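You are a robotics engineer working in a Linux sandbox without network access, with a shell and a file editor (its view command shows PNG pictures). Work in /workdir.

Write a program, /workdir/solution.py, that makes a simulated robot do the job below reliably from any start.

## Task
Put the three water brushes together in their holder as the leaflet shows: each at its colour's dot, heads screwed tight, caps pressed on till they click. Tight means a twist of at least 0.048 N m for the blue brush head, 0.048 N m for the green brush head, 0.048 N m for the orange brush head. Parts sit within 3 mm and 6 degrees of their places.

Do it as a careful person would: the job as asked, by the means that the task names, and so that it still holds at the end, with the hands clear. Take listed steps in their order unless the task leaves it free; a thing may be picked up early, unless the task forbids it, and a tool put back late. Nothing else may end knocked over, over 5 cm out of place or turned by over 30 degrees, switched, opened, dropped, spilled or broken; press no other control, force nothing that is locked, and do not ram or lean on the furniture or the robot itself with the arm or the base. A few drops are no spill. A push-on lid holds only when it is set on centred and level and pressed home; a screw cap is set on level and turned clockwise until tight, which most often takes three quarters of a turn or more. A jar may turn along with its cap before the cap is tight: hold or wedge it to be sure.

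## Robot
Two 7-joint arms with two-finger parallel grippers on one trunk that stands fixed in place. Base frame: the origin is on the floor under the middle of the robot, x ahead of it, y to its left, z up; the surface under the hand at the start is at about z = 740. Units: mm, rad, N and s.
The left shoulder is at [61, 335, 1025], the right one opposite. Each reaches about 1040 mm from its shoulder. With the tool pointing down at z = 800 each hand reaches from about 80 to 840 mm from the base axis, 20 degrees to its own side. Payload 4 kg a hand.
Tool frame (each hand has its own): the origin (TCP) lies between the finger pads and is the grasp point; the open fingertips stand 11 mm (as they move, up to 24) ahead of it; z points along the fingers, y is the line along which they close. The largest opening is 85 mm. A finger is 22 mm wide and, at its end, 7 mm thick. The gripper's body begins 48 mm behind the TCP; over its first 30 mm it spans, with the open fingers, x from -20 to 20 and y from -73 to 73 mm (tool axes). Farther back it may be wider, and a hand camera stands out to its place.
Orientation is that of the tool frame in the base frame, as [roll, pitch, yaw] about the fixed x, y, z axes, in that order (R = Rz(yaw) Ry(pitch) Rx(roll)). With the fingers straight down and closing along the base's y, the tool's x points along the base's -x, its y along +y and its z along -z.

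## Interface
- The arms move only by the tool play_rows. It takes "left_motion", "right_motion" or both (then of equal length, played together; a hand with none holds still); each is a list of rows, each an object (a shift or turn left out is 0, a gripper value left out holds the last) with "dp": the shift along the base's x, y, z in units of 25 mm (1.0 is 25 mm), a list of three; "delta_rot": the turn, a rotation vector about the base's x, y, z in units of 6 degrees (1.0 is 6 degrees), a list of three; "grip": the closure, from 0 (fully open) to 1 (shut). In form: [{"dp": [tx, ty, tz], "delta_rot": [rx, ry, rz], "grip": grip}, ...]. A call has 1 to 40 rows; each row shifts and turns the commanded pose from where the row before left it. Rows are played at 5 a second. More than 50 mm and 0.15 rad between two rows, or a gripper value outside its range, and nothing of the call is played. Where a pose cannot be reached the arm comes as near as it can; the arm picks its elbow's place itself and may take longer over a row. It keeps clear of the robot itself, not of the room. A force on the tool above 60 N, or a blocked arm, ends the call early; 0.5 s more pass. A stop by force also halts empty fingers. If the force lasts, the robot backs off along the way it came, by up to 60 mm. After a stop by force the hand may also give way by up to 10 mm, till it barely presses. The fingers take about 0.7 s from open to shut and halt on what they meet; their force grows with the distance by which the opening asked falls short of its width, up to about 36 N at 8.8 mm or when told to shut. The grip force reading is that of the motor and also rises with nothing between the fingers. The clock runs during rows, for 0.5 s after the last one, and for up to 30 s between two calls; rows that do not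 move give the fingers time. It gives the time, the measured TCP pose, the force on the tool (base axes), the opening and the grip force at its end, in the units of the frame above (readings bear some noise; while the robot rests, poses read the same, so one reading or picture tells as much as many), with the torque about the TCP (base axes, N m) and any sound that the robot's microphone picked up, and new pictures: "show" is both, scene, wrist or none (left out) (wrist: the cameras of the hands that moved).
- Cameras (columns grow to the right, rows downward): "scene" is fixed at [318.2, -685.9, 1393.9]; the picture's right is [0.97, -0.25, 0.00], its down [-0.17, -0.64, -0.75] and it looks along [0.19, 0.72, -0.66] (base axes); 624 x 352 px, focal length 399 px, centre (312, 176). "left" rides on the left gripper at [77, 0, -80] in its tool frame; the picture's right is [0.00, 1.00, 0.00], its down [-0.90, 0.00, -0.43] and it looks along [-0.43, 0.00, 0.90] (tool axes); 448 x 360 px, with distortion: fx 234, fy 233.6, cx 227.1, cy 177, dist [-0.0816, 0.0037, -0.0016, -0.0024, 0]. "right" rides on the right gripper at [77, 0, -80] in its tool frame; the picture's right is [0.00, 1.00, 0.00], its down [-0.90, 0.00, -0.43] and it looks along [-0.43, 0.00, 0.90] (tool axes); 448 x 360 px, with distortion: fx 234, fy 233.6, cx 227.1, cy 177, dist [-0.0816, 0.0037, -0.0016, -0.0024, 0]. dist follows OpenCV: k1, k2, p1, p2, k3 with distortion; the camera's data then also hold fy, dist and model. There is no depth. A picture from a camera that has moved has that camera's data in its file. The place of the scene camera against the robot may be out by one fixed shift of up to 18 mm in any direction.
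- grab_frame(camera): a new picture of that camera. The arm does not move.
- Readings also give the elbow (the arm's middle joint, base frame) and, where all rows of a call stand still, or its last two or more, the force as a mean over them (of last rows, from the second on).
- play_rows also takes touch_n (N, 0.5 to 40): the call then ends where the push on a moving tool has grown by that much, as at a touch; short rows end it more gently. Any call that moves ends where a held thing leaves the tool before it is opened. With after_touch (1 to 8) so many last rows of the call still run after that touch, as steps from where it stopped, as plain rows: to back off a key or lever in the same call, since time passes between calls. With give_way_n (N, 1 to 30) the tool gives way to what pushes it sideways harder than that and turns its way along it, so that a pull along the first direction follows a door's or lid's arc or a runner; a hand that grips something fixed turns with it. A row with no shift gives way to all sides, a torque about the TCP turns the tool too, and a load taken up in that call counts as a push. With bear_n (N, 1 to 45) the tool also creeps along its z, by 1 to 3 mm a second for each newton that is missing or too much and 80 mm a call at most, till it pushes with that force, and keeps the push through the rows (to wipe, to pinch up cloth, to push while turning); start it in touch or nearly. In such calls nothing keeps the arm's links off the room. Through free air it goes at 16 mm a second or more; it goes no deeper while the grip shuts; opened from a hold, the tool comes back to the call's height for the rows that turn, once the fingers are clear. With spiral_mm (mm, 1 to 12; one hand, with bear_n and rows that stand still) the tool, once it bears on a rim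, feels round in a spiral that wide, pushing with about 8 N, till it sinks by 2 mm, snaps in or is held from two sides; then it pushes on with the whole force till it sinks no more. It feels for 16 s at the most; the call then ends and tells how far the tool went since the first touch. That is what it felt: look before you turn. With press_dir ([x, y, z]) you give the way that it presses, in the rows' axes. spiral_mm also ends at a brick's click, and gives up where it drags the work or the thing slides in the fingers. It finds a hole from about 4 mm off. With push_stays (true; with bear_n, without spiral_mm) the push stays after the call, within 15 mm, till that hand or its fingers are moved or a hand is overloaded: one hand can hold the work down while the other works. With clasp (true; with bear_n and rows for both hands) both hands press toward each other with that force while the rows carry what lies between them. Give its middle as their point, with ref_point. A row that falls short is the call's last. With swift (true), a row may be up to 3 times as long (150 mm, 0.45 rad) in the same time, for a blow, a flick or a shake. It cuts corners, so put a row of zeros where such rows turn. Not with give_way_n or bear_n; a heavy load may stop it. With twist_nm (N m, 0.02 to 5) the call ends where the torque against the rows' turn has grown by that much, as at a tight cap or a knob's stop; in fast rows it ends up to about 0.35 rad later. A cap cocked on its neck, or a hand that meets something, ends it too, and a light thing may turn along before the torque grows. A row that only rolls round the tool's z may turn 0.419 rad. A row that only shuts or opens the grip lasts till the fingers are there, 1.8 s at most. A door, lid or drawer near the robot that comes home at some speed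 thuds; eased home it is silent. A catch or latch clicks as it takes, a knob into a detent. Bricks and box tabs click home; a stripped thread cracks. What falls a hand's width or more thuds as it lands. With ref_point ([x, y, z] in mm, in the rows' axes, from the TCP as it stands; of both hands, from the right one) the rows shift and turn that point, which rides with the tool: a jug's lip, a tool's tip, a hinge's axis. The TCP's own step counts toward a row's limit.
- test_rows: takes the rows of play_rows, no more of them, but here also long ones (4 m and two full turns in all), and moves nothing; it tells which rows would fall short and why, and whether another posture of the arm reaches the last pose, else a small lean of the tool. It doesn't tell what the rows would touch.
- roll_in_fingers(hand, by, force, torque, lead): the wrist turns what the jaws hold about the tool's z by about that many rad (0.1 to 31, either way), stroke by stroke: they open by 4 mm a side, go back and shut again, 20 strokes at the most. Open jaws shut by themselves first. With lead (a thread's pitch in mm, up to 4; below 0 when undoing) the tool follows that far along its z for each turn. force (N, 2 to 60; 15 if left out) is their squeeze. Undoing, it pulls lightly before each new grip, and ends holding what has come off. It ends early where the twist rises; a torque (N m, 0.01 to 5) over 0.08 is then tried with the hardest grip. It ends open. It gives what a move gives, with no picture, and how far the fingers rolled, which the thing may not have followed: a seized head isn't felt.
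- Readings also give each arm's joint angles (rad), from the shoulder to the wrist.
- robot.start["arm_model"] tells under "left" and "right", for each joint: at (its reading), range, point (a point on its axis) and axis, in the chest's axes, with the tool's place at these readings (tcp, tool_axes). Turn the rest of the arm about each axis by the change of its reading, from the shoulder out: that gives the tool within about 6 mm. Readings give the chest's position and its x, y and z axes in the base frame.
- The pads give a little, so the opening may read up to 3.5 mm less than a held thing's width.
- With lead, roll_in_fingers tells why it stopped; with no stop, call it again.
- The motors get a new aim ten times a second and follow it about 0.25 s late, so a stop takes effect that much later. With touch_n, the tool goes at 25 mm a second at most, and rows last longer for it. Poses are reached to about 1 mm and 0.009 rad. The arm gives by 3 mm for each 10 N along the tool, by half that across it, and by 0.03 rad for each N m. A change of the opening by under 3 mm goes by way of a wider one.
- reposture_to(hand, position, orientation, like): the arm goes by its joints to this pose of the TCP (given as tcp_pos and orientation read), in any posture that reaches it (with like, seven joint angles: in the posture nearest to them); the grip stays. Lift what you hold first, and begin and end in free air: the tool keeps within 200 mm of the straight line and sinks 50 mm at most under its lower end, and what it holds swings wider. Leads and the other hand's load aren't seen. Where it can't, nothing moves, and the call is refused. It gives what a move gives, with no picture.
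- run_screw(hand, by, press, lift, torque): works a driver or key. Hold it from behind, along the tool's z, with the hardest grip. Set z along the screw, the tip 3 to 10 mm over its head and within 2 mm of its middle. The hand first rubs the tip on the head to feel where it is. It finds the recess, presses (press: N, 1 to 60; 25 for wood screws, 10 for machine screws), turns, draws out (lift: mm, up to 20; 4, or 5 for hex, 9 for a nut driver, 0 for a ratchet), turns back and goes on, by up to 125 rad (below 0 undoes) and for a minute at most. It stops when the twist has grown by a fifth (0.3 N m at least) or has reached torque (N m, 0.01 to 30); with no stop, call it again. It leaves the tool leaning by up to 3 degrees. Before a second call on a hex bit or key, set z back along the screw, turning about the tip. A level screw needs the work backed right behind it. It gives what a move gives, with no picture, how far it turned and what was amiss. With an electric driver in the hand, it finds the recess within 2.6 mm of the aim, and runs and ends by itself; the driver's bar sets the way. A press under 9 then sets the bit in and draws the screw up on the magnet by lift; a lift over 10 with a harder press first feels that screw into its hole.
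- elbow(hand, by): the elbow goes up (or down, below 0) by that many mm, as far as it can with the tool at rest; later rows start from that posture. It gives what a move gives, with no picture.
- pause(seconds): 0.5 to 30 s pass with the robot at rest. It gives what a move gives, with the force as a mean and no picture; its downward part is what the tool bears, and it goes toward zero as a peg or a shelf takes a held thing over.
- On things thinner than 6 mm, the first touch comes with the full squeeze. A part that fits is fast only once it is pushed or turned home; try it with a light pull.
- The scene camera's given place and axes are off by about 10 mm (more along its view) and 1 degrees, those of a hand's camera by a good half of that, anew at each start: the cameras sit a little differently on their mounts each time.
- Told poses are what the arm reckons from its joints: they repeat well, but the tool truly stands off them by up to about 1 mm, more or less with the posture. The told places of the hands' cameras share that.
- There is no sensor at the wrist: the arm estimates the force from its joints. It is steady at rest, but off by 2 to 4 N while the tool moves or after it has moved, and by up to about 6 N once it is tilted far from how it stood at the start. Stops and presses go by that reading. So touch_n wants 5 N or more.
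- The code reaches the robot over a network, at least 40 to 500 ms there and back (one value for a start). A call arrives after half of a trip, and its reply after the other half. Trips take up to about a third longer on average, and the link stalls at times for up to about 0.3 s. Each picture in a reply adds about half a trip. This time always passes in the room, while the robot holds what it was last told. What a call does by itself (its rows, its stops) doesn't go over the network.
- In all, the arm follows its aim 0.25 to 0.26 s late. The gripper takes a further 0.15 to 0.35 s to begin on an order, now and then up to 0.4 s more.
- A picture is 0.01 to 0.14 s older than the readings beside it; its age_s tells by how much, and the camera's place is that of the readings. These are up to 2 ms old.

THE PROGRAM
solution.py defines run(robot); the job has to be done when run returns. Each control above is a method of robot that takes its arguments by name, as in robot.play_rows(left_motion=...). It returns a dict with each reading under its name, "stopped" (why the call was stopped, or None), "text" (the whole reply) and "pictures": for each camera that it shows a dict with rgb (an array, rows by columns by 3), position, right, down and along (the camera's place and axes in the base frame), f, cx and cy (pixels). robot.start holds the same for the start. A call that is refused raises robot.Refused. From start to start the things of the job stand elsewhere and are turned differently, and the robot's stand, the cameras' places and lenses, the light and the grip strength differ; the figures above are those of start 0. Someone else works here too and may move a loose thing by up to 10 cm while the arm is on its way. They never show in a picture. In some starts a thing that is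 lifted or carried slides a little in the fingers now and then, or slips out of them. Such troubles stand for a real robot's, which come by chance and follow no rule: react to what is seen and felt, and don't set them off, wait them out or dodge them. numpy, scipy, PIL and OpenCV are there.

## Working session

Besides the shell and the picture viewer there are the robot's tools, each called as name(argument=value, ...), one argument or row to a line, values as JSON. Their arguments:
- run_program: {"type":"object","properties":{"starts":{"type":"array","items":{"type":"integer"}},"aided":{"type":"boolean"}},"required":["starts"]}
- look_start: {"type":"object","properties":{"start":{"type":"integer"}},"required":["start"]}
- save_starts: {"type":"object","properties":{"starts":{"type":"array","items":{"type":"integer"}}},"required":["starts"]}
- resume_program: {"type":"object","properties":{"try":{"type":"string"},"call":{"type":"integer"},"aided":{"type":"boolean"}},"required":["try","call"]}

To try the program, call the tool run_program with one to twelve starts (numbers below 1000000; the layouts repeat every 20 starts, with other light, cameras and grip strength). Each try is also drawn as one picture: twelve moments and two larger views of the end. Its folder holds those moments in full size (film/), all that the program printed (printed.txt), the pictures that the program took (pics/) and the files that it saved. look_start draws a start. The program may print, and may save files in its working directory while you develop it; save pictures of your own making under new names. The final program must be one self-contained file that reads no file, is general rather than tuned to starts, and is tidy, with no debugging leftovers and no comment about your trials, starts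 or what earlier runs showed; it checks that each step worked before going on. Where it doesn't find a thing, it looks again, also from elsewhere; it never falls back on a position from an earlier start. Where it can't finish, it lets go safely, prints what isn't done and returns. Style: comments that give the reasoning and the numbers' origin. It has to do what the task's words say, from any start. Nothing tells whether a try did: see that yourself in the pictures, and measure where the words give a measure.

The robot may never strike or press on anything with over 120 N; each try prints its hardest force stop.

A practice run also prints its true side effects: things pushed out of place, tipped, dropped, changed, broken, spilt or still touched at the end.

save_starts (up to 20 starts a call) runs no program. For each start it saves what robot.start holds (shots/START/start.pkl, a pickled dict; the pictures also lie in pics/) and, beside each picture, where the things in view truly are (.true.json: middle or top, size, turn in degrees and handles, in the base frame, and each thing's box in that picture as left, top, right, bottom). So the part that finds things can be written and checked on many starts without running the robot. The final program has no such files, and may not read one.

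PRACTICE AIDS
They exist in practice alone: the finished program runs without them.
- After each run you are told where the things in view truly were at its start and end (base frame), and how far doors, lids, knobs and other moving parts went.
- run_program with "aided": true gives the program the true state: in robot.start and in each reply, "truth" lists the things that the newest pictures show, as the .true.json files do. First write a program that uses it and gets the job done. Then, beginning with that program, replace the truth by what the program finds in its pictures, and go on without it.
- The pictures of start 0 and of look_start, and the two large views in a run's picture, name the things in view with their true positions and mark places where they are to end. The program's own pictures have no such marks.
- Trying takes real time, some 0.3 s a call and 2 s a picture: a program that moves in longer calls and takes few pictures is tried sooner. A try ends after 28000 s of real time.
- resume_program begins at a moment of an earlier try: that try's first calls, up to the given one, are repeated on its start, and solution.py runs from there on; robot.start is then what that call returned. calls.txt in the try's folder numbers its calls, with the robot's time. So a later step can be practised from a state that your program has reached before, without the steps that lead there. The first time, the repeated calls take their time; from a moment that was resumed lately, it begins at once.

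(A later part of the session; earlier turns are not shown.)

```bash
cd /workdir; cat src/50_job.py
```

```text
# ---------------------------------------------------------------------------- the job

# Wrist roll, tilt and distance of the views that show how a camera sits: rolling tells its
# sideways place on the hand, tilting its place along the fingers. The last three are spares.
CALIBRATION = ((140, -30, 160), (140, 10, 200), (60, 0, 160), (-30, 0, 190), (-120, -20, 170),
               (-70, 0, 200), (20, 10, 200), (100, -15, 180))
# Spots (in the holder's frame) to look at when searching; a view spans about 400 x 250 mm.
SEARCH_SPOTS = [(x, y) for x in (-110.0, 50.0) for y in (-540.0, -350.0, -190.0, 0.0, 190.0, 350.0, 500.0)]
FIRST_LOOK = {"barrel": (-30.0, 250.0), "head": (-30.0, -270.0), "cap": (-30.0, -270.0)}
# By how much the height at which a part is first felt may differ from that at which it rests loose.
# A miss is felt higher by 26 mm for a barrel, by 3 mm for a head and by 10 mm or more for a cap.
LEEWAY = {"barrel": 7.0, "head": 1.7, "cap": 3.0}
SLIDE = {"barrel": 4.5, "head": 2.5, "cap": 2.5}     # the fingers sag by 3 mm when they lie level
# Aims along and across the camera's view; one picture tells the place along it less well.
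AIMS = ((0.0, 0.0), (1.6, 0.0), (-1.6, 0.0), (0.0, 1.5), (0.0, -1.5), (3.2, 0.0), (-3.2, 0.0))
TIGHT_NM = 0.1            # twice the 0.048 N m that is asked for
THREAD_PITCH = 2.0
HOLE_PLAY = 13.0          # degrees that a barrel turns in its hole before it wedges
TRIES = 10                # for each step of the job


class Job:
    def __init__(self, robot):
        self.robot, self.scene = robot, Scene()
        self.arms = [Arm(robot, name, self.scene) for name in HANDS]
        self.busy = None         # the arm at work; the other one is parked
        self.views = []          # pictures taken since anything was last seen to move
        self.given_up = set()    # parts that a whole search did not turn up, or that will not fasten

    # ------------------------------------------------------------------------ getting ready

    def find_holder(self):
        """A first pose of the holder, from the start's pictures or else from high over the table."""
        def pictures():
            yield from (self.robot.start["pictures"][name] for name in (*HANDS, "scene"))
            for arm, (x, y) in itertools.product(self.arms, ((400.0, 180.0), (560.0, 180.0), (480.0, 380.0))):
                arm.follow([arm.near(np.array([x, arm.side * y, 1080.0, arm.side * 20.0, 0.0]))])
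                yield from (self.robot.grab_frame(camera=name)["pictures"][name] for name in (arm.name, "scene"))

        for picture in pictures():
            found = spot_holder(View(picture, Lens(), None, None), TABLE_Z + BOARD_THICK + HOLDER_HIGH)
            if found:
                self.scene.slot = found[1]
                return self.scene.move_holder(found[0])
        raise Trouble("the holder was not found")

    def park(self, arm):
        """High and to its own side, where the other arm has the whole board free."""
        y = np.clip(self.scene.holder.p[1] + arm.side * 440.0, -500.0, 500.0)
        point = np.array([380.0, y, self.scene.holder.p[2] + 260.0])
        rolls = np.clip(arm.roll, -110.0, 110.0), 0.0
        if not any(arm.travel(np.r_[point, arm.yaw_for(point, roll), 0.0]) for roll in rolls):
            raise Trouble(f"the {arm.name} arm found no way out")

    def use(self, arm):
        """Each arm reckons its place up to 1 mm off, so each goes by its own view of the holder."""
        if arm is not self.busy:
            self.park(next(other for other in self.arms if other is not arm))
            self.busy = arm
            if arm.holder is not None:
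                self.scene.move_holder(arm.holder)

    def peer(self, arm, point, yaw, tilt, far):
        """A view of the point from that far, a little above the picture's middle; or None."""
        stance = placing([15.0, 0.0, far + CAMERA[2]], point, yaw, tilt)
        if arm.posture(stance)[0] < 1:
            gap, height = self.scene.hand_gaps([tool_at(stance)], FULL_OPENING)
            if gap > HAND_GAP and height > 30 and arm.travel(stance, FULL_OPENING):
                return arm.look()
        return None

    def learn_camera(self, arm):
        self.use(arm)
        holder, sense = self.scene.holder, np.sign(arm.roll) or 1.0
        views, evidence = [], []
        for roll, tilt, far in CALIBRATION:
            view = self.peer(arm, holder.p, arm.yaw_for(holder.p, sense * roll), tilt, far)
            found = view and spot_holder(view, holder.p[2])
            if found and not views:
                learn_cast(view, found[0])
                found = spot_holder(view, holder.p[2])
            if found:
                views.append(view)
                evidence.append(found[2])
            if len(views) >= 5:
                fitted, worst = calibrate(views, evidence, holder)
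                if worst < 1.5:
                    self.scene.move_holder(fitted)
                    arm.holder = self.scene.holder
                    return
        raise Trouble(f"the {arm.name} camera's views of the holder do not agree")

    # ------------------------------------------------------------------------ finding parts

    def missing(self):
        return [part for part in self.scene.parts if part.pose is None and part not in self.given_up]

    def recognise(self, parts):
        for part in parts:
            if part.pose is None and self.views:
                part.pose = self.scene.search(part, self.views[-4:])

    def look(self, arm):
        """A view; loose parts near by that it shows to be gone are forgotten, and sought in it."""
        view = arm.look()
        gone = [part for part in self.scene.parts
                if part.pose is not None and not part.done and not (arm.load and arm.load.part is part)
                and np.linalg.norm(part.pose.p - view.camera.p) < 300
                and Sight(self.scene, view, part).has(part.pose) is False]
        for part in gone:
            part.lose()
        if gone:
            self.views = [view]
            self.recognise(gone)
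        return view

    def find(self, parts):
        """Look over the table, outward from where the parts should be, until all are found.

        Two views from different sides come first, since one may mistake standing for lying.
        """
        holder, first = self.scene.holder, parts[0]
        near = np.array(FIRST_LOOK[first.kind] if first.last_seen is None else holder.local(first.last_seen)[:2])
        near = np.clip(near, (-200.0, -560.0), (100.0, 500.0))
        spots = sorted(SEARCH_SPOTS, key=lambda s: np.linalg.norm(s - near) + 150.0 * (s[1] * near[1] < 0))
        for count, (x, y) in enumerate([near] + spots + spots):
            point = holder.at([x, y, -HOLDER_HIGH])
            arm = self.busy if abs(y) < 120 else self.arms[0 if y > 0 else 1]
            if arm.holder is None:
                continue
            self.use(arm)
            # The wrist swings to and fro between the views, so that each comes from a new side.
            rolls = (np.sign(arm.roll) or 1.0) * np.array([60, 130, 0] if abs(arm.roll) > 95 else [130, 60, 0])
            for roll in rolls * (1 if count <= len(spots) else -1):
                view = self.peer(arm, point, arm.yaw_for(point, roll), -12.0, 250.0)
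                if view:
                    self.views.append(view)
                    break
            if count > 0:
                self.recognise(parts)
            if all(part.pose is not None for part in parts):
                return
        self.given_up.update(part for part in parts if part.pose is None)

    def check_mouth(self, cap):
        """Look along a lying cap from both ends to see which one is open."""
        middle, yaw = cap.pose.along(MIDDLE["cap"]), heading(cap.pose.axis)
        self.use(min(self.arms, key=lambda arm: np.linalg.norm(arm.shoulder - middle) + 150 * (arm is not self.busy)))
        views = []
        for end in (0.0, 180.0):
            for aside, tilt in itertools.product((0.0, 25.0, -25.0), (-25.0, -12.0)):
                view = self.peer(self.busy, middle, yaw + end + aside, tilt, 170.0)
                if view:
                    views.append(view)
                    self.confirm(cap, view)
                    break
        if mouth_sign([Sight(self.scene, view, cap) for view in views], cap.pose) < 0:
            cap.pose = end_for_end("cap", cap.pose)

    def confirm(self, part, view):
        """Refine a loose part's pose in a close view, or find that it is not there."""
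        if part.pose is not None:
            sights = [Sight(self.scene, view, part)]
            pose = self.scene.refit(sights, part.pose)
            if match(sights, pose) > max(SURE - 0.1, self.scene.rival_match(sights, pose) - 0.05):
                part.pose = pose
                return
        part.lose()
        self.views = [view]
        raise Trouble(f"the {part.name} is not where it was")

    # ------------------------------------------------------------------------ handling parts

    def take(self, plan, part):
        arm, kind = plan.arm, part.kind
        if not arm.travel(lifted(plan.grip, HOVER), plan.opening, beyond=HOVER):
            raise Trouble(f"no way to the {part.name} was found")

        planned_at = part.pose

        def grip_after_a_look():
            self.confirm(part, self.look(arm))
            grip = arm.near(moved_along(plan.grip, planned_at, part.pose))
            if (np.linalg.norm(part.pose.p - planned_at.p) > 8
                    or self.scene.hand_gaps([tool_at(grip)], plan.opening, part)[0] < 0):
                raise Trouble(f"the way to the {part.name} has changed")
            return grip

        grip = grip_after_a_look()
        arm.centre(lifted(grip, HOVER))
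        arm.feel(lifted(grip, 4.0), pace=5.0)
        grip = grip_after_a_look()
        arm.feel(grip)
        if arm.stance[2] > grip[2] + 2.5:
            raise Trouble(f"the fingers met something beside the {part.name}")
        arm.centre(np.r_[grip[:2], arm.stance[2], grip[3:]])
        arm.set_opening(0.0)
        # The pads give, so that a part may read up to 3.5 mm narrower than it is.
        if not -3.5 < arm.opening - WIDTH[kind] < 1.5:
            arm.set_opening(plan.opening)
            raise Trouble(f"the fingers did not close on the {part.name}")
        arm.load = load = Load(part, arm.tool)
        part.pose, self.views = arm.tool * load.held, []
        load.width = arm.opening

    def check_load(self, arm):
        """A view that shows the load still sitting as it was taken."""
        view, part = self.look(arm), arm.load.part
        offset = Sight(self.scene, view, part, held=True).foot_offset(part.pose)
        if abs(offset or 0.0) > SLIDE[part.kind] or abs(arm.opening - arm.load.width) > 1:
            raise Trouble(f"the {part.name} has slid in the fingers")
        return view

    def let_go(self, arm):
        arm.load, self.views = None, []
        arm.set_opening(OPENINGS[0])

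    def put_down(self, arm, purposes):
        """Set the load on a free spot by touch, from high enough for one that has slid."""
        part = arm.load.part
        for purpose in purposes:
            for _, goal in goals(arm, arm.load, purpose, self.arms, arm.stance[3]):
                if arm.travel(lifted(goal, 30.0), beyond=35.0):
                    arm.feel(lifted(goal, -5.0))
                    part.pose = self.scene.rested(part.kind, tool_at(goal) * arm.load.held)
                    self.let_go(arm)
                    arm.rise(HOVER)
                    return
        raise Trouble(f"no place was found to put the {part.name} down")

    def seat_in_view(self, part, view):
        """The part's seat, with its place taken afresh from the holder or the part below."""
        scene = self.scene
        if part.kind == "barrel":
            holder, _, shares = fit_holder(view, scene.holder, scene.slot, scene.filled(),
                                           (3, 3, 0.5, 0.001, 0.001, 0.03))
            if (shares > 0.5).sum() < 2:
                raise Trouble("the holder is not where it was")
            return holder * Pose([0.0, scene.slot[part.colour], SEAT["barrel"]])
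        below = scene.below(part)
        sights, seat = [Sight(scene, view, below)], scene.seat(below.kind, below.colour)
        pose = max((fit_part(sights, seat, STANDING_SPREAD, (reach, 3, 2)) for reach in (3, 5, 7)),
                   key=lambda pose: match(sights, pose))
        if match(sights, pose) < 0.4 or np.linalg.norm(pose.p - seat.p) > 5:
            if sights[0].has(seat) is False:
                below.lose()
                raise Trouble(f"the {below.name} is not where it was put")
            pose = seat
        return pose.raised(SEAT[part.kind] - SEAT[below.kind])

    def set_on(self, arm):
        """Carry the load over its seat and lower it till it is felt to be in; gives what was heard."""
        load, part, kind = arm.load, arm.load.part, arm.load.part.kind
        over, near = ENTRY[kind] + LOAD_GAP + 2.0, ENTRY[kind] + 5.0
        goal = next((goal for _, goal in goals(arm, load, "mount", self.arms, arm.stance[3])
                     if arm.travel(lifted(goal, over), beyond=over)), None)
        if goal is None:
            raise Trouble(f"no way to the seat of the {part.name} was found")
        for aim in AIMS:
            seat = self.seat_in_view(part, self.check_load(arm))
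            goal = placing(load.held.p, seat.p + about_z(goal[3]) @ [*aim, 0.0], *goal[3:])
            arm.feel(lifted(goal, near), pace=5.0)
            arm.centre(np.r_[goal[:2], arm.stance[2], goal[3:]])
            heard = arm.feel(lifted(goal, LOOSE[kind] - LEEWAY[kind] - 2.0))
            if abs(part.pose.p[2] - seat.p[2] - LOOSE[kind]) < LEEWAY[kind]:
                return heard
            arm.rise(goal[2] + over - arm.stance[2])
        raise Trouble(f"the {part.name} does not go onto its seat")

    def screw(self, arm):
        """Screw the head down and tight; gives whether it is.

        The barrel turns along until it wedges in its hole, so both are turned back afterwards.
        """
        part, arm.load = arm.load.part, None
        gap = part.pose.p[2] - self.scene.seat("head", part.colour).p[2]
        for _ in range(4):
            reply = arm.read(self.robot.roll_in_fingers(hand=arm.name, by=22.0, force=15.0, torque=TIGHT_NM,
                                                        lead=THREAD_PITCH))
            gap -= reply["fingers rolled"] / (2 * np.pi) * THREAD_PITCH
            arm.set_opening(WIDTH["head"] - 5.0)
            if "rose to the torque" in reply["text"] and gap < LEEWAY["head"]:
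                arm.follow([arm.stance + [0.0, 0.0, 0.0, HOLE_PLAY, 0.0]])
                return True
        return False

    def press(self, arm):
        """Press the cap until it is heard to click, which takes about 10 N; gives whether it did."""
        return any(arm.play([{}] * 8, bear_n=force).get("heard") for force in (18.0, 25.0, 32.0))

    def mount(self, arm):
        """Put the load on its seat and fasten it. Once on, it is not pulled off: the brush would follow."""
        part = arm.load.part
        clicked = not self.scene.on_seat(part) and self.set_on(arm)
        fast = {"barrel": lambda: True, "head": lambda: self.screw(arm),
                "cap": lambda: bool(clicked) or self.press(arm)}[part.kind]()
        self.let_go(arm)
        part.pose, part.done = self.scene.seat(part.kind, part.colour), fast
        if not fast:
            self.given_up.add(part)
        arm.rise(ENTRY[part.kind] + 15.0)
        if Sight(self.scene, arm.look(), part).has(part.pose) is False:
            part.lose()
            raise Trouble(f"the {part.name} did not stay on its seat")

    # ------------------------------------------------------------------------ the whole job

    def recover(self):
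        """After trouble, put down what is held and free the fingers."""
        arm = self.busy
        if arm and arm.load and not self.scene.on_seat(arm.load.part):
            self.put_down(arm, ("stand", "lay"))
        elif arm and arm.opening < OPENINGS[1] - 2:
            self.let_go(arm)

    def advance(self, part):
        """One step that brings the part nearer to its seat."""
        if self.missing():
            self.find(self.missing())
        if part.pose is None:
            raise Trouble(f"the {part.name} was not found")
        if part.kind == "barrel" and self.scene.on_seat(part):
            part.done = True
            return
        if part.kind == "cap" and not is_standing(part.pose):
            self.check_mouth(part)
        for plan in plans(part, self.arms, self.busy):
            self.use(plan.arm)
            if plan_works(plan, part):
                self.take(plan, part)
                if plan.purpose == "mount":
                    self.mount(plan.arm)
                else:
                    self.put_down(plan.arm, [plan.purpose])
                return
        # The part may have been misread, or the arm may be wound up; both are begun afresh.
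        part.lose()
        self.views = []
        self.busy.unwind()
        raise Trouble(f"no grip on the {part.name} was found")

    def persist(self, step, thing, finished):
        """Repeat a step until it is finished; what led to trouble is avoided the next time."""
        for arm in self.arms:
            arm.setbacks = []
        for _ in range(TRIES):
            if finished():
                return
            try:
                self.recover()
                step(thing)
            except (Trouble, self.robot.Refused) as trouble:
                print(f"Trying again: {trouble}.")
                if self.busy and self.busy.aim is not None:
                    self.busy.setbacks.append(self.busy.aim)

    def is_due(self, part):
        return not part.done and part not in self.given_up and (part.kind == "barrel" or self.scene.below(part).done)

    def inspect(self):
        """Look at the brushes from the side; a part that does not show on its seat is to be done again."""
        scene = self.scene
        middle, yaw = scene.holder.p + 70.0 * UP, heading(scene.holder.R[:, 0])
        for aside, tilt in itertools.product((0.0, 25.0, -25.0, 180.0), (-25.0, -10.0)):
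            view = self.peer(self.busy, middle, yaw + 180.0 + aside, tilt, 220.0)
            if view:
                for part in scene.parts:
                    if part.done and Sight(scene, view, part).has(part.pose) is False:
                        part.lose()
                return

    def assemble(self):
        self.find_holder()
        for arm, kinds in zip(self.arms, (KINDS[:1], KINDS[1:])):
            self.persist(self.learn_camera, arm, lambda: arm.holder)
            if not arm.holder:
                raise Trouble(f"the {arm.name} camera's place is not known")
            parts = [part for part in self.scene.parts if part.kind in kinds]
            self.persist(self.find, parts, lambda: not set(parts) & set(self.missing()))
        for _ in range(2):          # a second round makes up for what the first one left
            for part in self.scene.parts:
                self.persist(self.advance, part, lambda: not self.is_due(part))
            self.recover()
            self.inspect()
            if all(part.done for part in self.scene.parts):
                return
            self.given_up.clear()

    def withdraw(self):
        """Leave nothing in the fingers, and the hand well over the work."""
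        arm = self.busy
        if arm:
            try:
                self.recover()
            finally:
                if arm.load:
                    arm.feel(np.r_[arm.stance[:2], TABLE_Z, arm.stance[3:]])
                    self.let_go(arm)
                arm.rise(max(0.0, self.scene.holder.p[2] + 190.0 - arm.stance[2]))


def run(robot):
    job = Job(robot)
    for step in (job.assemble, job.withdraw):
        try:
            step()
        except (Trouble, robot.Refused) as trouble:
            print(f"Stopped: {trouble}.")
    undone = [part.name for part in job.scene.parts if not part.done]
    print(f"Not done: {', '.join(undone)}." if undone else "All three brushes are put together.")
```

```bash
cd /workdir; cat src/30_arm.py src/40_plan.py
```

```text
# ---------------------------------------------------------------------------- the arms
# A stance is the tool's (x, y, z, yaw, tilt), as tool_pose takes them.

ROW_SHIFT, ROW_TURN = 40.0, 7.5    # a row may have 50 mm and 8.6 degrees
HEADROOM = 60.0                    # moves across pass over a standing head (52 mm), seen or not
HAND_GAP, LOAD_GAP = 15.0, 28.0    # on the way; a load gets more, since it may slide out a little
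FEEL_PACE = 3.0                    # mm a row when feeling: a stop acts a row late, 3 mm are 10 N
ELBOW_RADIUS, ELBOW_PACE = 55.0, 30.0     # the elbow moves by up to 30 mm in a row
TOUCH = 6.0                        # N; the force reading is off by up to 4 N while the tool moves


def tool_at(stance):
    return tool_pose(stance[:3], *stance[3:])


def lifted(stance, by):
    return stance + [0.0, 0.0, by, 0.0, 0.0]


def placing(local, point, yaw, tilt):
    """The stance that brings a point given in the tool's frame to `point`."""
    return np.r_[point - tool_pose(np.zeros(3), yaw, tilt).at(local), yaw, tilt]


def steps(corners, shift, swing):
    """Stances from the first corner (left out) to the last, at most so many mm and degrees apart."""
    found = []
    for a, b in zip(corners, corners[1:]):
        count = max(np.linalg.norm(b[:3] - a[:3]) / shift, np.linalg.norm(b[3:] - a[3:]) / swing, 1)
        found += list(np.linspace(a, b, 1 + int(np.ceil(count)))[1:])
    return found


def rows_along(tool, stances, swing):
    """Rows for play_rows, in its units of 25 mm and 6 degrees; a wider turn than `swing` is split."""
    rows = []
    for stance in stances:
        aim = tool_at(stance)
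        rotvec = np.degrees(Rotation.from_matrix(aim.R @ tool.R.T).as_rotvec())
        count = 1 + int(np.linalg.norm(rotvec) / swing)
        rows += [{"dp": ((aim.p - tool.p) / 25 / count).tolist(),
                  "delta_rot": (rotvec / 6 / count).tolist()}] * count
        tool = aim
    return rows


class Load:
    """A part in the fingers, with its pose in the tool's frame."""

    def __init__(self, part, tool):
        held = tool.inverse() * part.pose
        # Closing, the fingers draw the part into their middle plane.
        tilt = np.degrees(np.arctan2(held.axis[0], held.axis[2]))
        self.part, self.held = part, Pose(held.p * [1, 0, 1], about_y(tilt))
        self.upright_tilt = wrap(180.0 - tilt)     # the tool's tilt that stands it on its foot
        self.width = None                          # as read when it was taken


class Arm:
    def __init__(self, robot, name, scene):
        self.robot, self.name, self.scene = robot, name, scene
        self.side = 1 if name == "left" else -1
        self.lens, self.load = Lens(), None
        self.holder = None                   # the holder's pose as this arm reckons it
        self.aim, self.setbacks = None, []   # the last goal, and those that led to trouble
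        start = robot.start
        model = start["arm_model"][name]
        chain = np.vstack([np.array(model["point"])[[1, 3, 5]], model["tcp"]])
        self.shoulder = Pose(start["chest position"], np.transpose(start["chest axes"])).at(chain[0])
        self.upper, self.fore, self.hand = np.linalg.norm(np.diff(chain, axis=0), axis=1)
        self.stance = np.zeros(5)
        self.read(start)

    def read(self, reply):
        name = self.name
        self.tool = Pose(reply[f"{name}_tcp_pos"],
                         Rotation.from_euler("xyz", reply[f"{name}_orientation"]).as_matrix())
        self.stance = self.near(np.r_[self.tool.p, yaw_and_tilt(self.tool)])
        self.opening, self.elbow = reply[f"{name}_grip_width"], reply[f"{name}_elbow"]
        self.roll = np.degrees(reply[f"{name}_joint angles"][6])
        if self.load:
            part = self.load.part
            part.pose = self.tool * self.load.held
            if "held thing left" in reply["text"] or self.opening < 3:
                self.load = None
                part.lose()
                raise Trouble(f"the {part.name} slipped out of the fingers")
        return reply

    def look(self):
        picture = self.robot.grab_frame(camera=self.name)["pictures"][self.name]
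        return View(picture, self.lens, self.tool, self.opening)

    def play(self, rows, **options):
        for first in range(0, len(rows), 40):
            reply = self.read(self.robot.play_rows(**{f"{self.name}_motion": rows[first:first + 40]}, **options))
            if reply["stopped"]:
                break
        return reply

    def set_opening(self, opening):
        self.play([{"grip": 1 - opening / FULL_OPENING}])

    def near(self, stance):
        """The same stance, with its yaw within half a turn of the present one."""
        return np.r_[stance[:3], self.stance[3] + wrap(stance[3] - self.stance[3]), stance[4]]

    def wall_gap(self, elbows):
        holder = self.scene.holder
        return WALL_Y - ELBOW_RADIUS - holder.local(elbows)[..., 1] if holder else ELBOW_PACE

    def play_off_the_wall(self, rows):
        """The arm swings its elbow as it likes, so a call has no more rows than the wall allows."""
        while rows:
            gap = self.wall_gap(self.elbow)
            count = max(1, int(gap / ELBOW_PACE))
            if self.play(rows[:count])["stopped"]:
                raise Trouble(f"the {self.name} arm was stopped on its way")
            rows = rows[count:]
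            if self.wall_gap(self.elbow) < min(gap - 2, 2.5 * ELBOW_PACE):
                self.read(self.robot.elbow(hand=self.name, by=80.0))
                if self.wall_gap(self.elbow) < min(gap - 2, ELBOW_PACE):
                    raise Trouble(f"the {self.name} elbow comes too near the wall")

    def follow(self, corners, pace=ROW_SHIFT):
        """Go through the corners, with a row of rest at each so that none is cut.

        Rows count from the commanded pose, which a touch or a press leaves up to 15 mm off the
        true one, so a first miss of that size is made up for.
        """
        for way in (corners, corners[-1:]):
            stops = [self.stance] + [corner for corner in way for _ in range(2)]
            self.play_off_the_wall(rows_along(self.tool, steps(stops, pace, ROW_TURN), 8.4))
            self.stance[3] += 360.0 * round((way[-1][3] - self.stance[3]) / 360.0)
            miss = np.abs(way[-1] - self.stance)
            if miss.max() < 3:
                return
            if miss.max() > 20:
                break
        raise Trouble(f"the {self.name} arm did not get where it was sent")

    def rise(self, by):
        self.follow([lifted(self.stance, by)], pace=20.0)

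    def centre(self, stance):
        """Settle on a stance near by. The arm sticks and slips, so each step goes 70 % of the way."""
        for _ in range(5):
            miss = self.near(stance) - self.stance
            if np.linalg.norm(miss[:2]) < 0.35 and abs(miss[2]) < 0.7:
                break
            share = 1.0 if np.linalg.norm(miss[:3]) > 2 else 0.7
            self.follow([self.stance + share * miss], pace=10.0)

    def feel(self, stance, force=TOUCH, pace=FEEL_PACE):
        """Go toward a stance until something is felt; gives what was heard on the way.

        The reading's own error can end a call too, so a touch counts once it is felt twice.
        """
        heard, touched_at = "", None
        for _ in range(6):
            corners = [self.stance, self.near(stance)]
            reply = self.play(rows_along(self.tool, steps(corners, pace, ROW_TURN), 8.4) + [{}], touch_n=force)
            heard += str(reply.get("heard", ""))
            if not reply["stopped"] or touched_at is not None and np.linalg.norm(self.tool.p - touched_at) < 1:
                break
            touched_at = self.tool.p
        return heard

    def posture(self, stance):
        """How near a stance takes the arm to its limits (1 is at one), and the wrist's roll there.

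        The elbow rests about 15 degrees outward of straight up, and can swing from there. The
        limits are those of arm_model: elbow straight or folded, wrist bent by 117 degrees or
        rolled by 175. A straight wrist is awkward too, since two of its joints then line up, and
        so is an elbow near the wall.
        """
        tool = tool_at(stance)
        span = tool.along(-self.hand) - self.shoulder
        far, line = np.linalg.norm(span), unit(span)
        along = min(self.upper, (far ** 2 + self.upper ** 2 - self.fore ** 2) / (2 * far))
        up, swing = unit(UP - line * line[2]), np.array([15.0, 0.0, 30.0, -15.0, 45.0, 60.0])
        aside = (np.outer(np.cos(np.radians(swing)), up)
                 + np.outer(np.sin(np.radians(swing)), self.side * np.cross(up, line)))
        elbows = self.shoulder + along * line + np.sqrt(self.upper ** 2 - along ** 2) * aside
        back = unit(tool.local(elbows) + [0.0, 0.0, self.hand])
        bend = np.degrees(np.arccos(-back[:, 2]))
        roll = np.degrees(np.arctan2(self.side * back[:, 1], -back[:, 0]))
        strain = np.max([(bend - 85) / 30, (25 - bend) / 40, (np.abs(roll) - 110) / 65, np.abs(swing - 15) / 75,
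                         (200 - self.wall_gap(elbows)) / 150], axis=0)
        return max(strain.min(), self.stretch(tool.along(-self.hand))), roll[0]

    def stretch(self, wrist):
        """How near the elbow is to being straight or folded, with the wrist at that point."""
        far = np.linalg.norm(wrist - self.shoulder)
        return max((far - (self.upper + self.fore - 135)) / 130, (350 - far) / 100)

    def yaw_for(self, point, roll):
        """The yaw that gives the wrist that roll, with the fingers down over a point."""
        return self.side * (self.posture(np.r_[point, 0.0, 0.0])[1] - roll)

    def clear_way(self, start, goal, opening, load):
        """The corners of the lowest clear way, straight up, across and straight down; or None."""
        def room(stances):
            tools = [tool_at(stance) for stance in stances]
            gap, height = self.scene.hand_gaps(tools, opening, load and load.part)
            if load:
                load_gap, load_height = self.scene.part_gaps(load.part, [tool * load.held for tool in tools])
                gap, height = min(gap, load_gap - LOAD_GAP + HAND_GAP), min(height, load_height)
            return gap, height

        ends = [lifted(end, max(0.0, HEADROOM - room([end])[1])) for end in (start, goal)]
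        for floor in self.scene.holder.p[2] + np.arange(50.0, 360.0, 25.0):
            a, b = (lifted(end, max(0.0, floor - end[2])) for end in ends)
            gap, height = room([a] + steps([a, b], 15.0, 8.0))
            if gap > HAND_GAP and height > HEADROOM - 3:
                return [a, b, goal]
        return None

    def ways(self, start, roll, goal, opening, load):
        """Clear ways to the goal, each with the roll that it ends with; the least wound first."""
        ends = []
        for turns in (-360.0, 0.0, 360.0):
            end = np.r_[goal[:3], start[3] + wrap(goal[3] - start[3]) + turns, goal[4]]
            rolls = [self.posture(stance)[1] for stance in [start] + steps([start, end], 150.0, 40.0)]
            end_roll = roll + wrap(np.diff(rolls)).sum()
            ends.append((max(abs(end_roll), 165.0) + 0.05 * abs(end[3] - start[3]), end_roll, end))
        for _, end_roll, end in sorted(ends, key=lambda entry: entry[0])[:2]:
            corners = self.clear_way(start, end, opening, load)
            if corners:
                yield corners, end_roll

    def reaches(self, corners):
        rows = rows_along(self.tool, steps([self.stance] + corners, 300.0, 45.0), 60.0)
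        try:
            return "every row is in reach" in self.robot.test_rows(**{f"{self.name}_motion": rows})["text"]
        except self.robot.Refused:       # too long a way for one test
            return False

    def travel(self, goal, opening=None, beyond=0.0):
        """Go to a stance by a clear way, from which the tool can still go `beyond` mm down.

        The fingers take the new opening at the top of the way. Gives whether there was a way.
        """
        self.aim, widest = goal, max(self.opening, opening or 0.0)
        for corners, _ in self.ways(self.stance, self.roll, goal, widest, self.load):
            if self.reaches(corners + [lifted(corners[-1], -beyond)]):
                corners = [b for a, b in zip([self.stance] + corners, corners) if np.abs(a - b).max() > 0.5]
                if opening and abs(opening - self.opening) > 3:
                    if corners and np.allclose(corners[0][:2], self.stance[:2]):
                        self.follow([corners.pop(0)])
                    self.set_opening(opening)
                if corners:
                    self.follow(corners)
                return True
        return False

    def unwind(self):
        """Go back to the posture of the start, from which every turn of the wrist is open again."""
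        start, name = self.robot.start, self.name
        self.rise(max(0.0, start[f"{name}_tcp_pos"][2] - self.stance[2]))
        self.read(self.robot.reposture_to(hand=name, position=start[f"{name}_tcp_pos"],
                                          orientation=start[f"{name}_orientation"],
                                          like=start[f"{name}_joint angles"]))


# ---------------------------------------------------------------------------- plans

HOVER = 65.0              # over the grip, for the look before the fingers go down
OPENINGS = (30.0, 22.0)   # the narrow one is for crowded places
TOP_GRIP = {"head": 5.0, "cap": 8.0}      # from above, the fingertips end this far short of the foot
# A lying part is taken at a slant, so that a quarter turn of the wrist can stand it up. The pads
# meet it this far from its middle toward the hand, which leaves its foot free.
SLANTS, SLANT_GRIP = (60.0, 50.0, 40.0, 30.0), {"barrel": 14.0, "head": 2.0, "cap": 5.0}
MOST_TILT = 62.0          # beyond it the camera's stalk or the plug comes down to the board
TIP_ROOM = 2.0            # between the fingertips and what the part lies on
# What a part is put on reaches this far over its seat: hole's rim, barrel's neck, head's bristles.
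ENTRY = {"barrel": HOLE_DEEP, "head": 9.0, "cap": 34.0}

Plan = collections.namedtuple("Plan", "cost arm grip opening purpose goal")


def side_grip(kind, pose, yaw, tilt):
    """A grip from the part's side, with the fingertips as far past its axis as a lying part allows."""
    tool = tool_pose(np.zeros(3), yaw, tilt)
    lengthwise = tool.axis @ pose.axis
    across = unit(tool.axis - lengthwise * pose.axis)
    # At a slant, it is one corner of the fingertips that leads.
    leading = PAD_HALF * np.sign(tool.R[:, 0] @ across) if tilt else 0.0
    height = MIDDLE[kind] - (SLANT_GRIP[kind] * np.sign(lengthwise) if tilt else 0.0)
    return placing([leading, 0.0, FINGERTIP], pose.along(height) + (LYING_AXIS[kind] - TIP_ROOM) * across, yaw, tilt)


def grips(kind, pose, cramped):
    """Stances in which a part might be taken, each with a charge for being unusual.

    In a cramped place the hand may lean away, stand off centre, or take a cap above the height
    of the board's edge and the brackets.
    """
    if not is_standing(pose):
        yaw = heading(pose.axis)
        turns = [(yaw, 0.0), (yaw + 180.0, 0.0), (yaw, 20.0), (yaw + 180.0, 20.0)] if cramped else [
            (yaw, tilt) for tilt in SLANTS]
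        return [(abs(tilt - 45.0) / 60, side_grip(kind, pose, yaw, tilt)) for yaw, tilt in turns]
    if kind == "barrel" or pose.lean > 90:
        return [(0.0, side_grip(kind, pose, yaw, -40.0)) for yaw in range(0, 360, 30)] if cramped else []
    variants = itertools.product((0.0, -20.0, -35.0, 20.0) if cramped else [0.0], (0.0, -5.0, 5.0) if cramped else [0.0],
                                 (0.0, 13.0) if kind == "cap" else [0.0], range(0, 360, 15))
    return [(abs(tilt) / 100 + abs(aside) / 20 + higher / 40,
             placing([aside, 0.0, FINGERTIP], pose.along(TOP_GRIP[kind] + higher + abs(tilt) / 10), yaw, tilt))
            for tilt, aside, higher, yaw in variants]


def moved_along(stance, before, after):
    """The stance that is to a part's new pose what `stance` was to its old one."""
    turned = 0.0 if is_standing(after) else wrap(heading(after.axis) - heading(before.axis))
    return np.r_[after.p + about_z(turned) @ (stance[:3] - before.p), stance[3] + turned, stance[4]]


def stance_cost(arm, stance, opening, part):
    """The arm's strain, with charges for a tight fit and for setbacks; infinite if it will not do."""
    strain = arm.posture(stance)[0]
    if strain > 1:
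        return np.inf
    gap, height = arm.scene.hand_gaps([tool_at(stance)], opening, part)
    if gap < 1.0 or height < TIP_ROOM - 1:
        return np.inf
    setbacks = sum(np.linalg.norm(stance[:2] - bad[:2]) < 25 and abs(wrap(stance[3] - bad[3])) < 25
                   and abs(stance[4] - bad[4]) < 5 for bad in arm.setbacks)
    return max(strain, 0.3) + 1.5 * ramp(-gap, -10.0, 0.0) + 0.5 * setbacks


def grip_cost(arm, part, grip):
    """The cost of a grip with the opening that suits it; one that the camera cannot watch is dear."""
    cost, opening = min((stance_cost(arm, grip, opening, part) + 0.05 * (OPENINGS[0] - opening), opening)
                        for opening in OPENINGS)
    if np.isfinite(cost):
        eye = tool_at(grip).at(CAMERA)
        cost += sum(not arm.scene.in_view(part, eye + rise * UP) for rise in (0.0, HOVER))
    return cost, opening


def mounts(arm, load):
    """Stances that put the load on its seat, each with its cost."""
    part, tilt = load.part, load.upright_tilt
    seat = arm.scene.seat(part.kind, part.colour)
    if part.kind == "barrel":            # the hole is oblong, like the barrel
        yaws = heading(seat.R[:, 0]) + np.array([0.0, 180.0]) if abs(tilt) < MOST_TILT else []
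    else:                                # screwing needs the wrist near the middle of its range
        rolls = range(-45, 46, 15) if part.kind == "head" else range(-120, 121, 20)
        in_line = abs(tilt) < 2 and abs(load.held.p[0]) < 2
        yaws = [arm.yaw_for(seat.p, roll) for roll in rolls] if in_line else []
    for yaw in yaws:
        goal = placing(load.held.p, seat.p, yaw, tilt)
        yield stance_cost(arm, lifted(goal, ENTRY[part.kind] * (part.kind != "barrel")), OPENINGS[0], part), goal


def stands(arm, load, arms):
    """The same for standing the load on the board, where some arm can carry it on to its seat."""
    part = load.part
    high = arm.scene.seat(part.kind, part.colour).raised(ENTRY[part.kind] + 2 * LOAD_GAP).p

    def stretch(other, point):
        return max(0.3, other.stretch(np.r_[point[:2], high[2] + other.hand + FINGERTIP]))

    def onward(spot):
        return max(stretch(arm, spot) - 0.4, min(max(stretch(other, spot), stretch(other, high)) for other in arms))

    if part.kind != "barrel" and abs(load.upright_tilt) < MOST_TILT:
        for rank, spot in enumerate(arm.scene.free_spots(part, 35.0, lambda spot: 2 * onward(spot))[:4]):
            for yaw in range(0, 360, 30):
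                goal = placing(load.held.p, spot, yaw, load.upright_tilt)
                yield stance_cost(arm, goal, OPENINGS[0], part) + 0.2 * rank, goal


def lays(arm, load, arms):
    """The same for laying it down; the cost includes that of the slanted grip that is to follow."""
    part, kind = load.part, load.part.kind
    tilt = min(wrap(load.upright_tilt + np.array([90.0, -90.0])), key=abs)
    for rank, spot in enumerate(arm.scene.free_spots(part, LENGTH[kind] / 2 + 20.0)[:6]):
        for yaw in range(0, 360, 30):
            goal = placing(load.held.along(MIDDLE[kind]), spot + LYING_AXIS[kind] * UP, yaw, tilt)
            cost = stance_cost(arm, goal, OPENINGS[0], part) + 0.1 * rank
            if np.isfinite(cost) and abs(tilt) < MOST_TILT:
                pose = tool_at(goal) * load.held
                grip = side_grip(kind, pose, heading(pose.axis), 50.0)
                yield cost + min(stance_cost(other, grip, OPENINGS[0], part) for other in arms), goal


def goals(arm, load, purpose, arms, yaw):
    """The best stances for a purpose, with their costs; less turning from `yaw` is a little better."""
    found = mounts(arm, load) if purpose == "mount" else {"stand": stands, "lay": lays}[purpose](arm, load, arms)
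    found = [(cost + abs(wrap(goal[3] - yaw)) / 900, goal) for cost, goal in found if np.isfinite(cost)]
    return sorted(found, key=lambda entry: entry[0])[:3]


def plans(part, arms, busy):
    """Ways to bring a part nearer to its seat, the best first; the busy arm is preferred.

    A part that cannot be mounted as it is gripped is stood up, or else laid down more handily.
    """
    for cramped in (False, True):
        options = []
        for arm in arms:
            own = []
            for charge, grip in grips(part.kind, part.pose, cramped):
                cost, opening = grip_cost(arm, part, grip)
                cost += charge + 0.5 * (arm is not busy) + abs(wrap(grip[3] - arm.stance[3])) / 900
                if np.isfinite(cost):
                    own.append((cost, arm, grip, opening))
            options += sorted(own, key=lambda option: option[0])[:5]
        for purpose in ("mount", "stand", "lay"):
            found = [Plan(cost + more, arm, grip, opening, purpose, goal) for cost, arm, grip, opening in options
                     for more, goal in goals(arm, Load(part, tool_at(grip)), purpose, arms, grip[3])[:2]]
            yield from sorted(found, key=lambda plan: plan.cost)[:8]


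def plan_works(plan, part):
    """Whether the arm itself agrees that it can go through the whole plan from where it is."""
    arm, load = plan.arm, Load(part, tool_at(plan.grip))
    for there, roll in arm.ways(arm.stance, arm.roll, lifted(plan.grip, HOVER), max(arm.opening, plan.opening), None):
        grip = lifted(there[-1], -HOVER)
        for onward, _ in arm.ways(grip, roll, plan.goal, WIDTH[part.kind], load):
            if arm.reaches(there + [grip] + onward):
                return True
    return False
```

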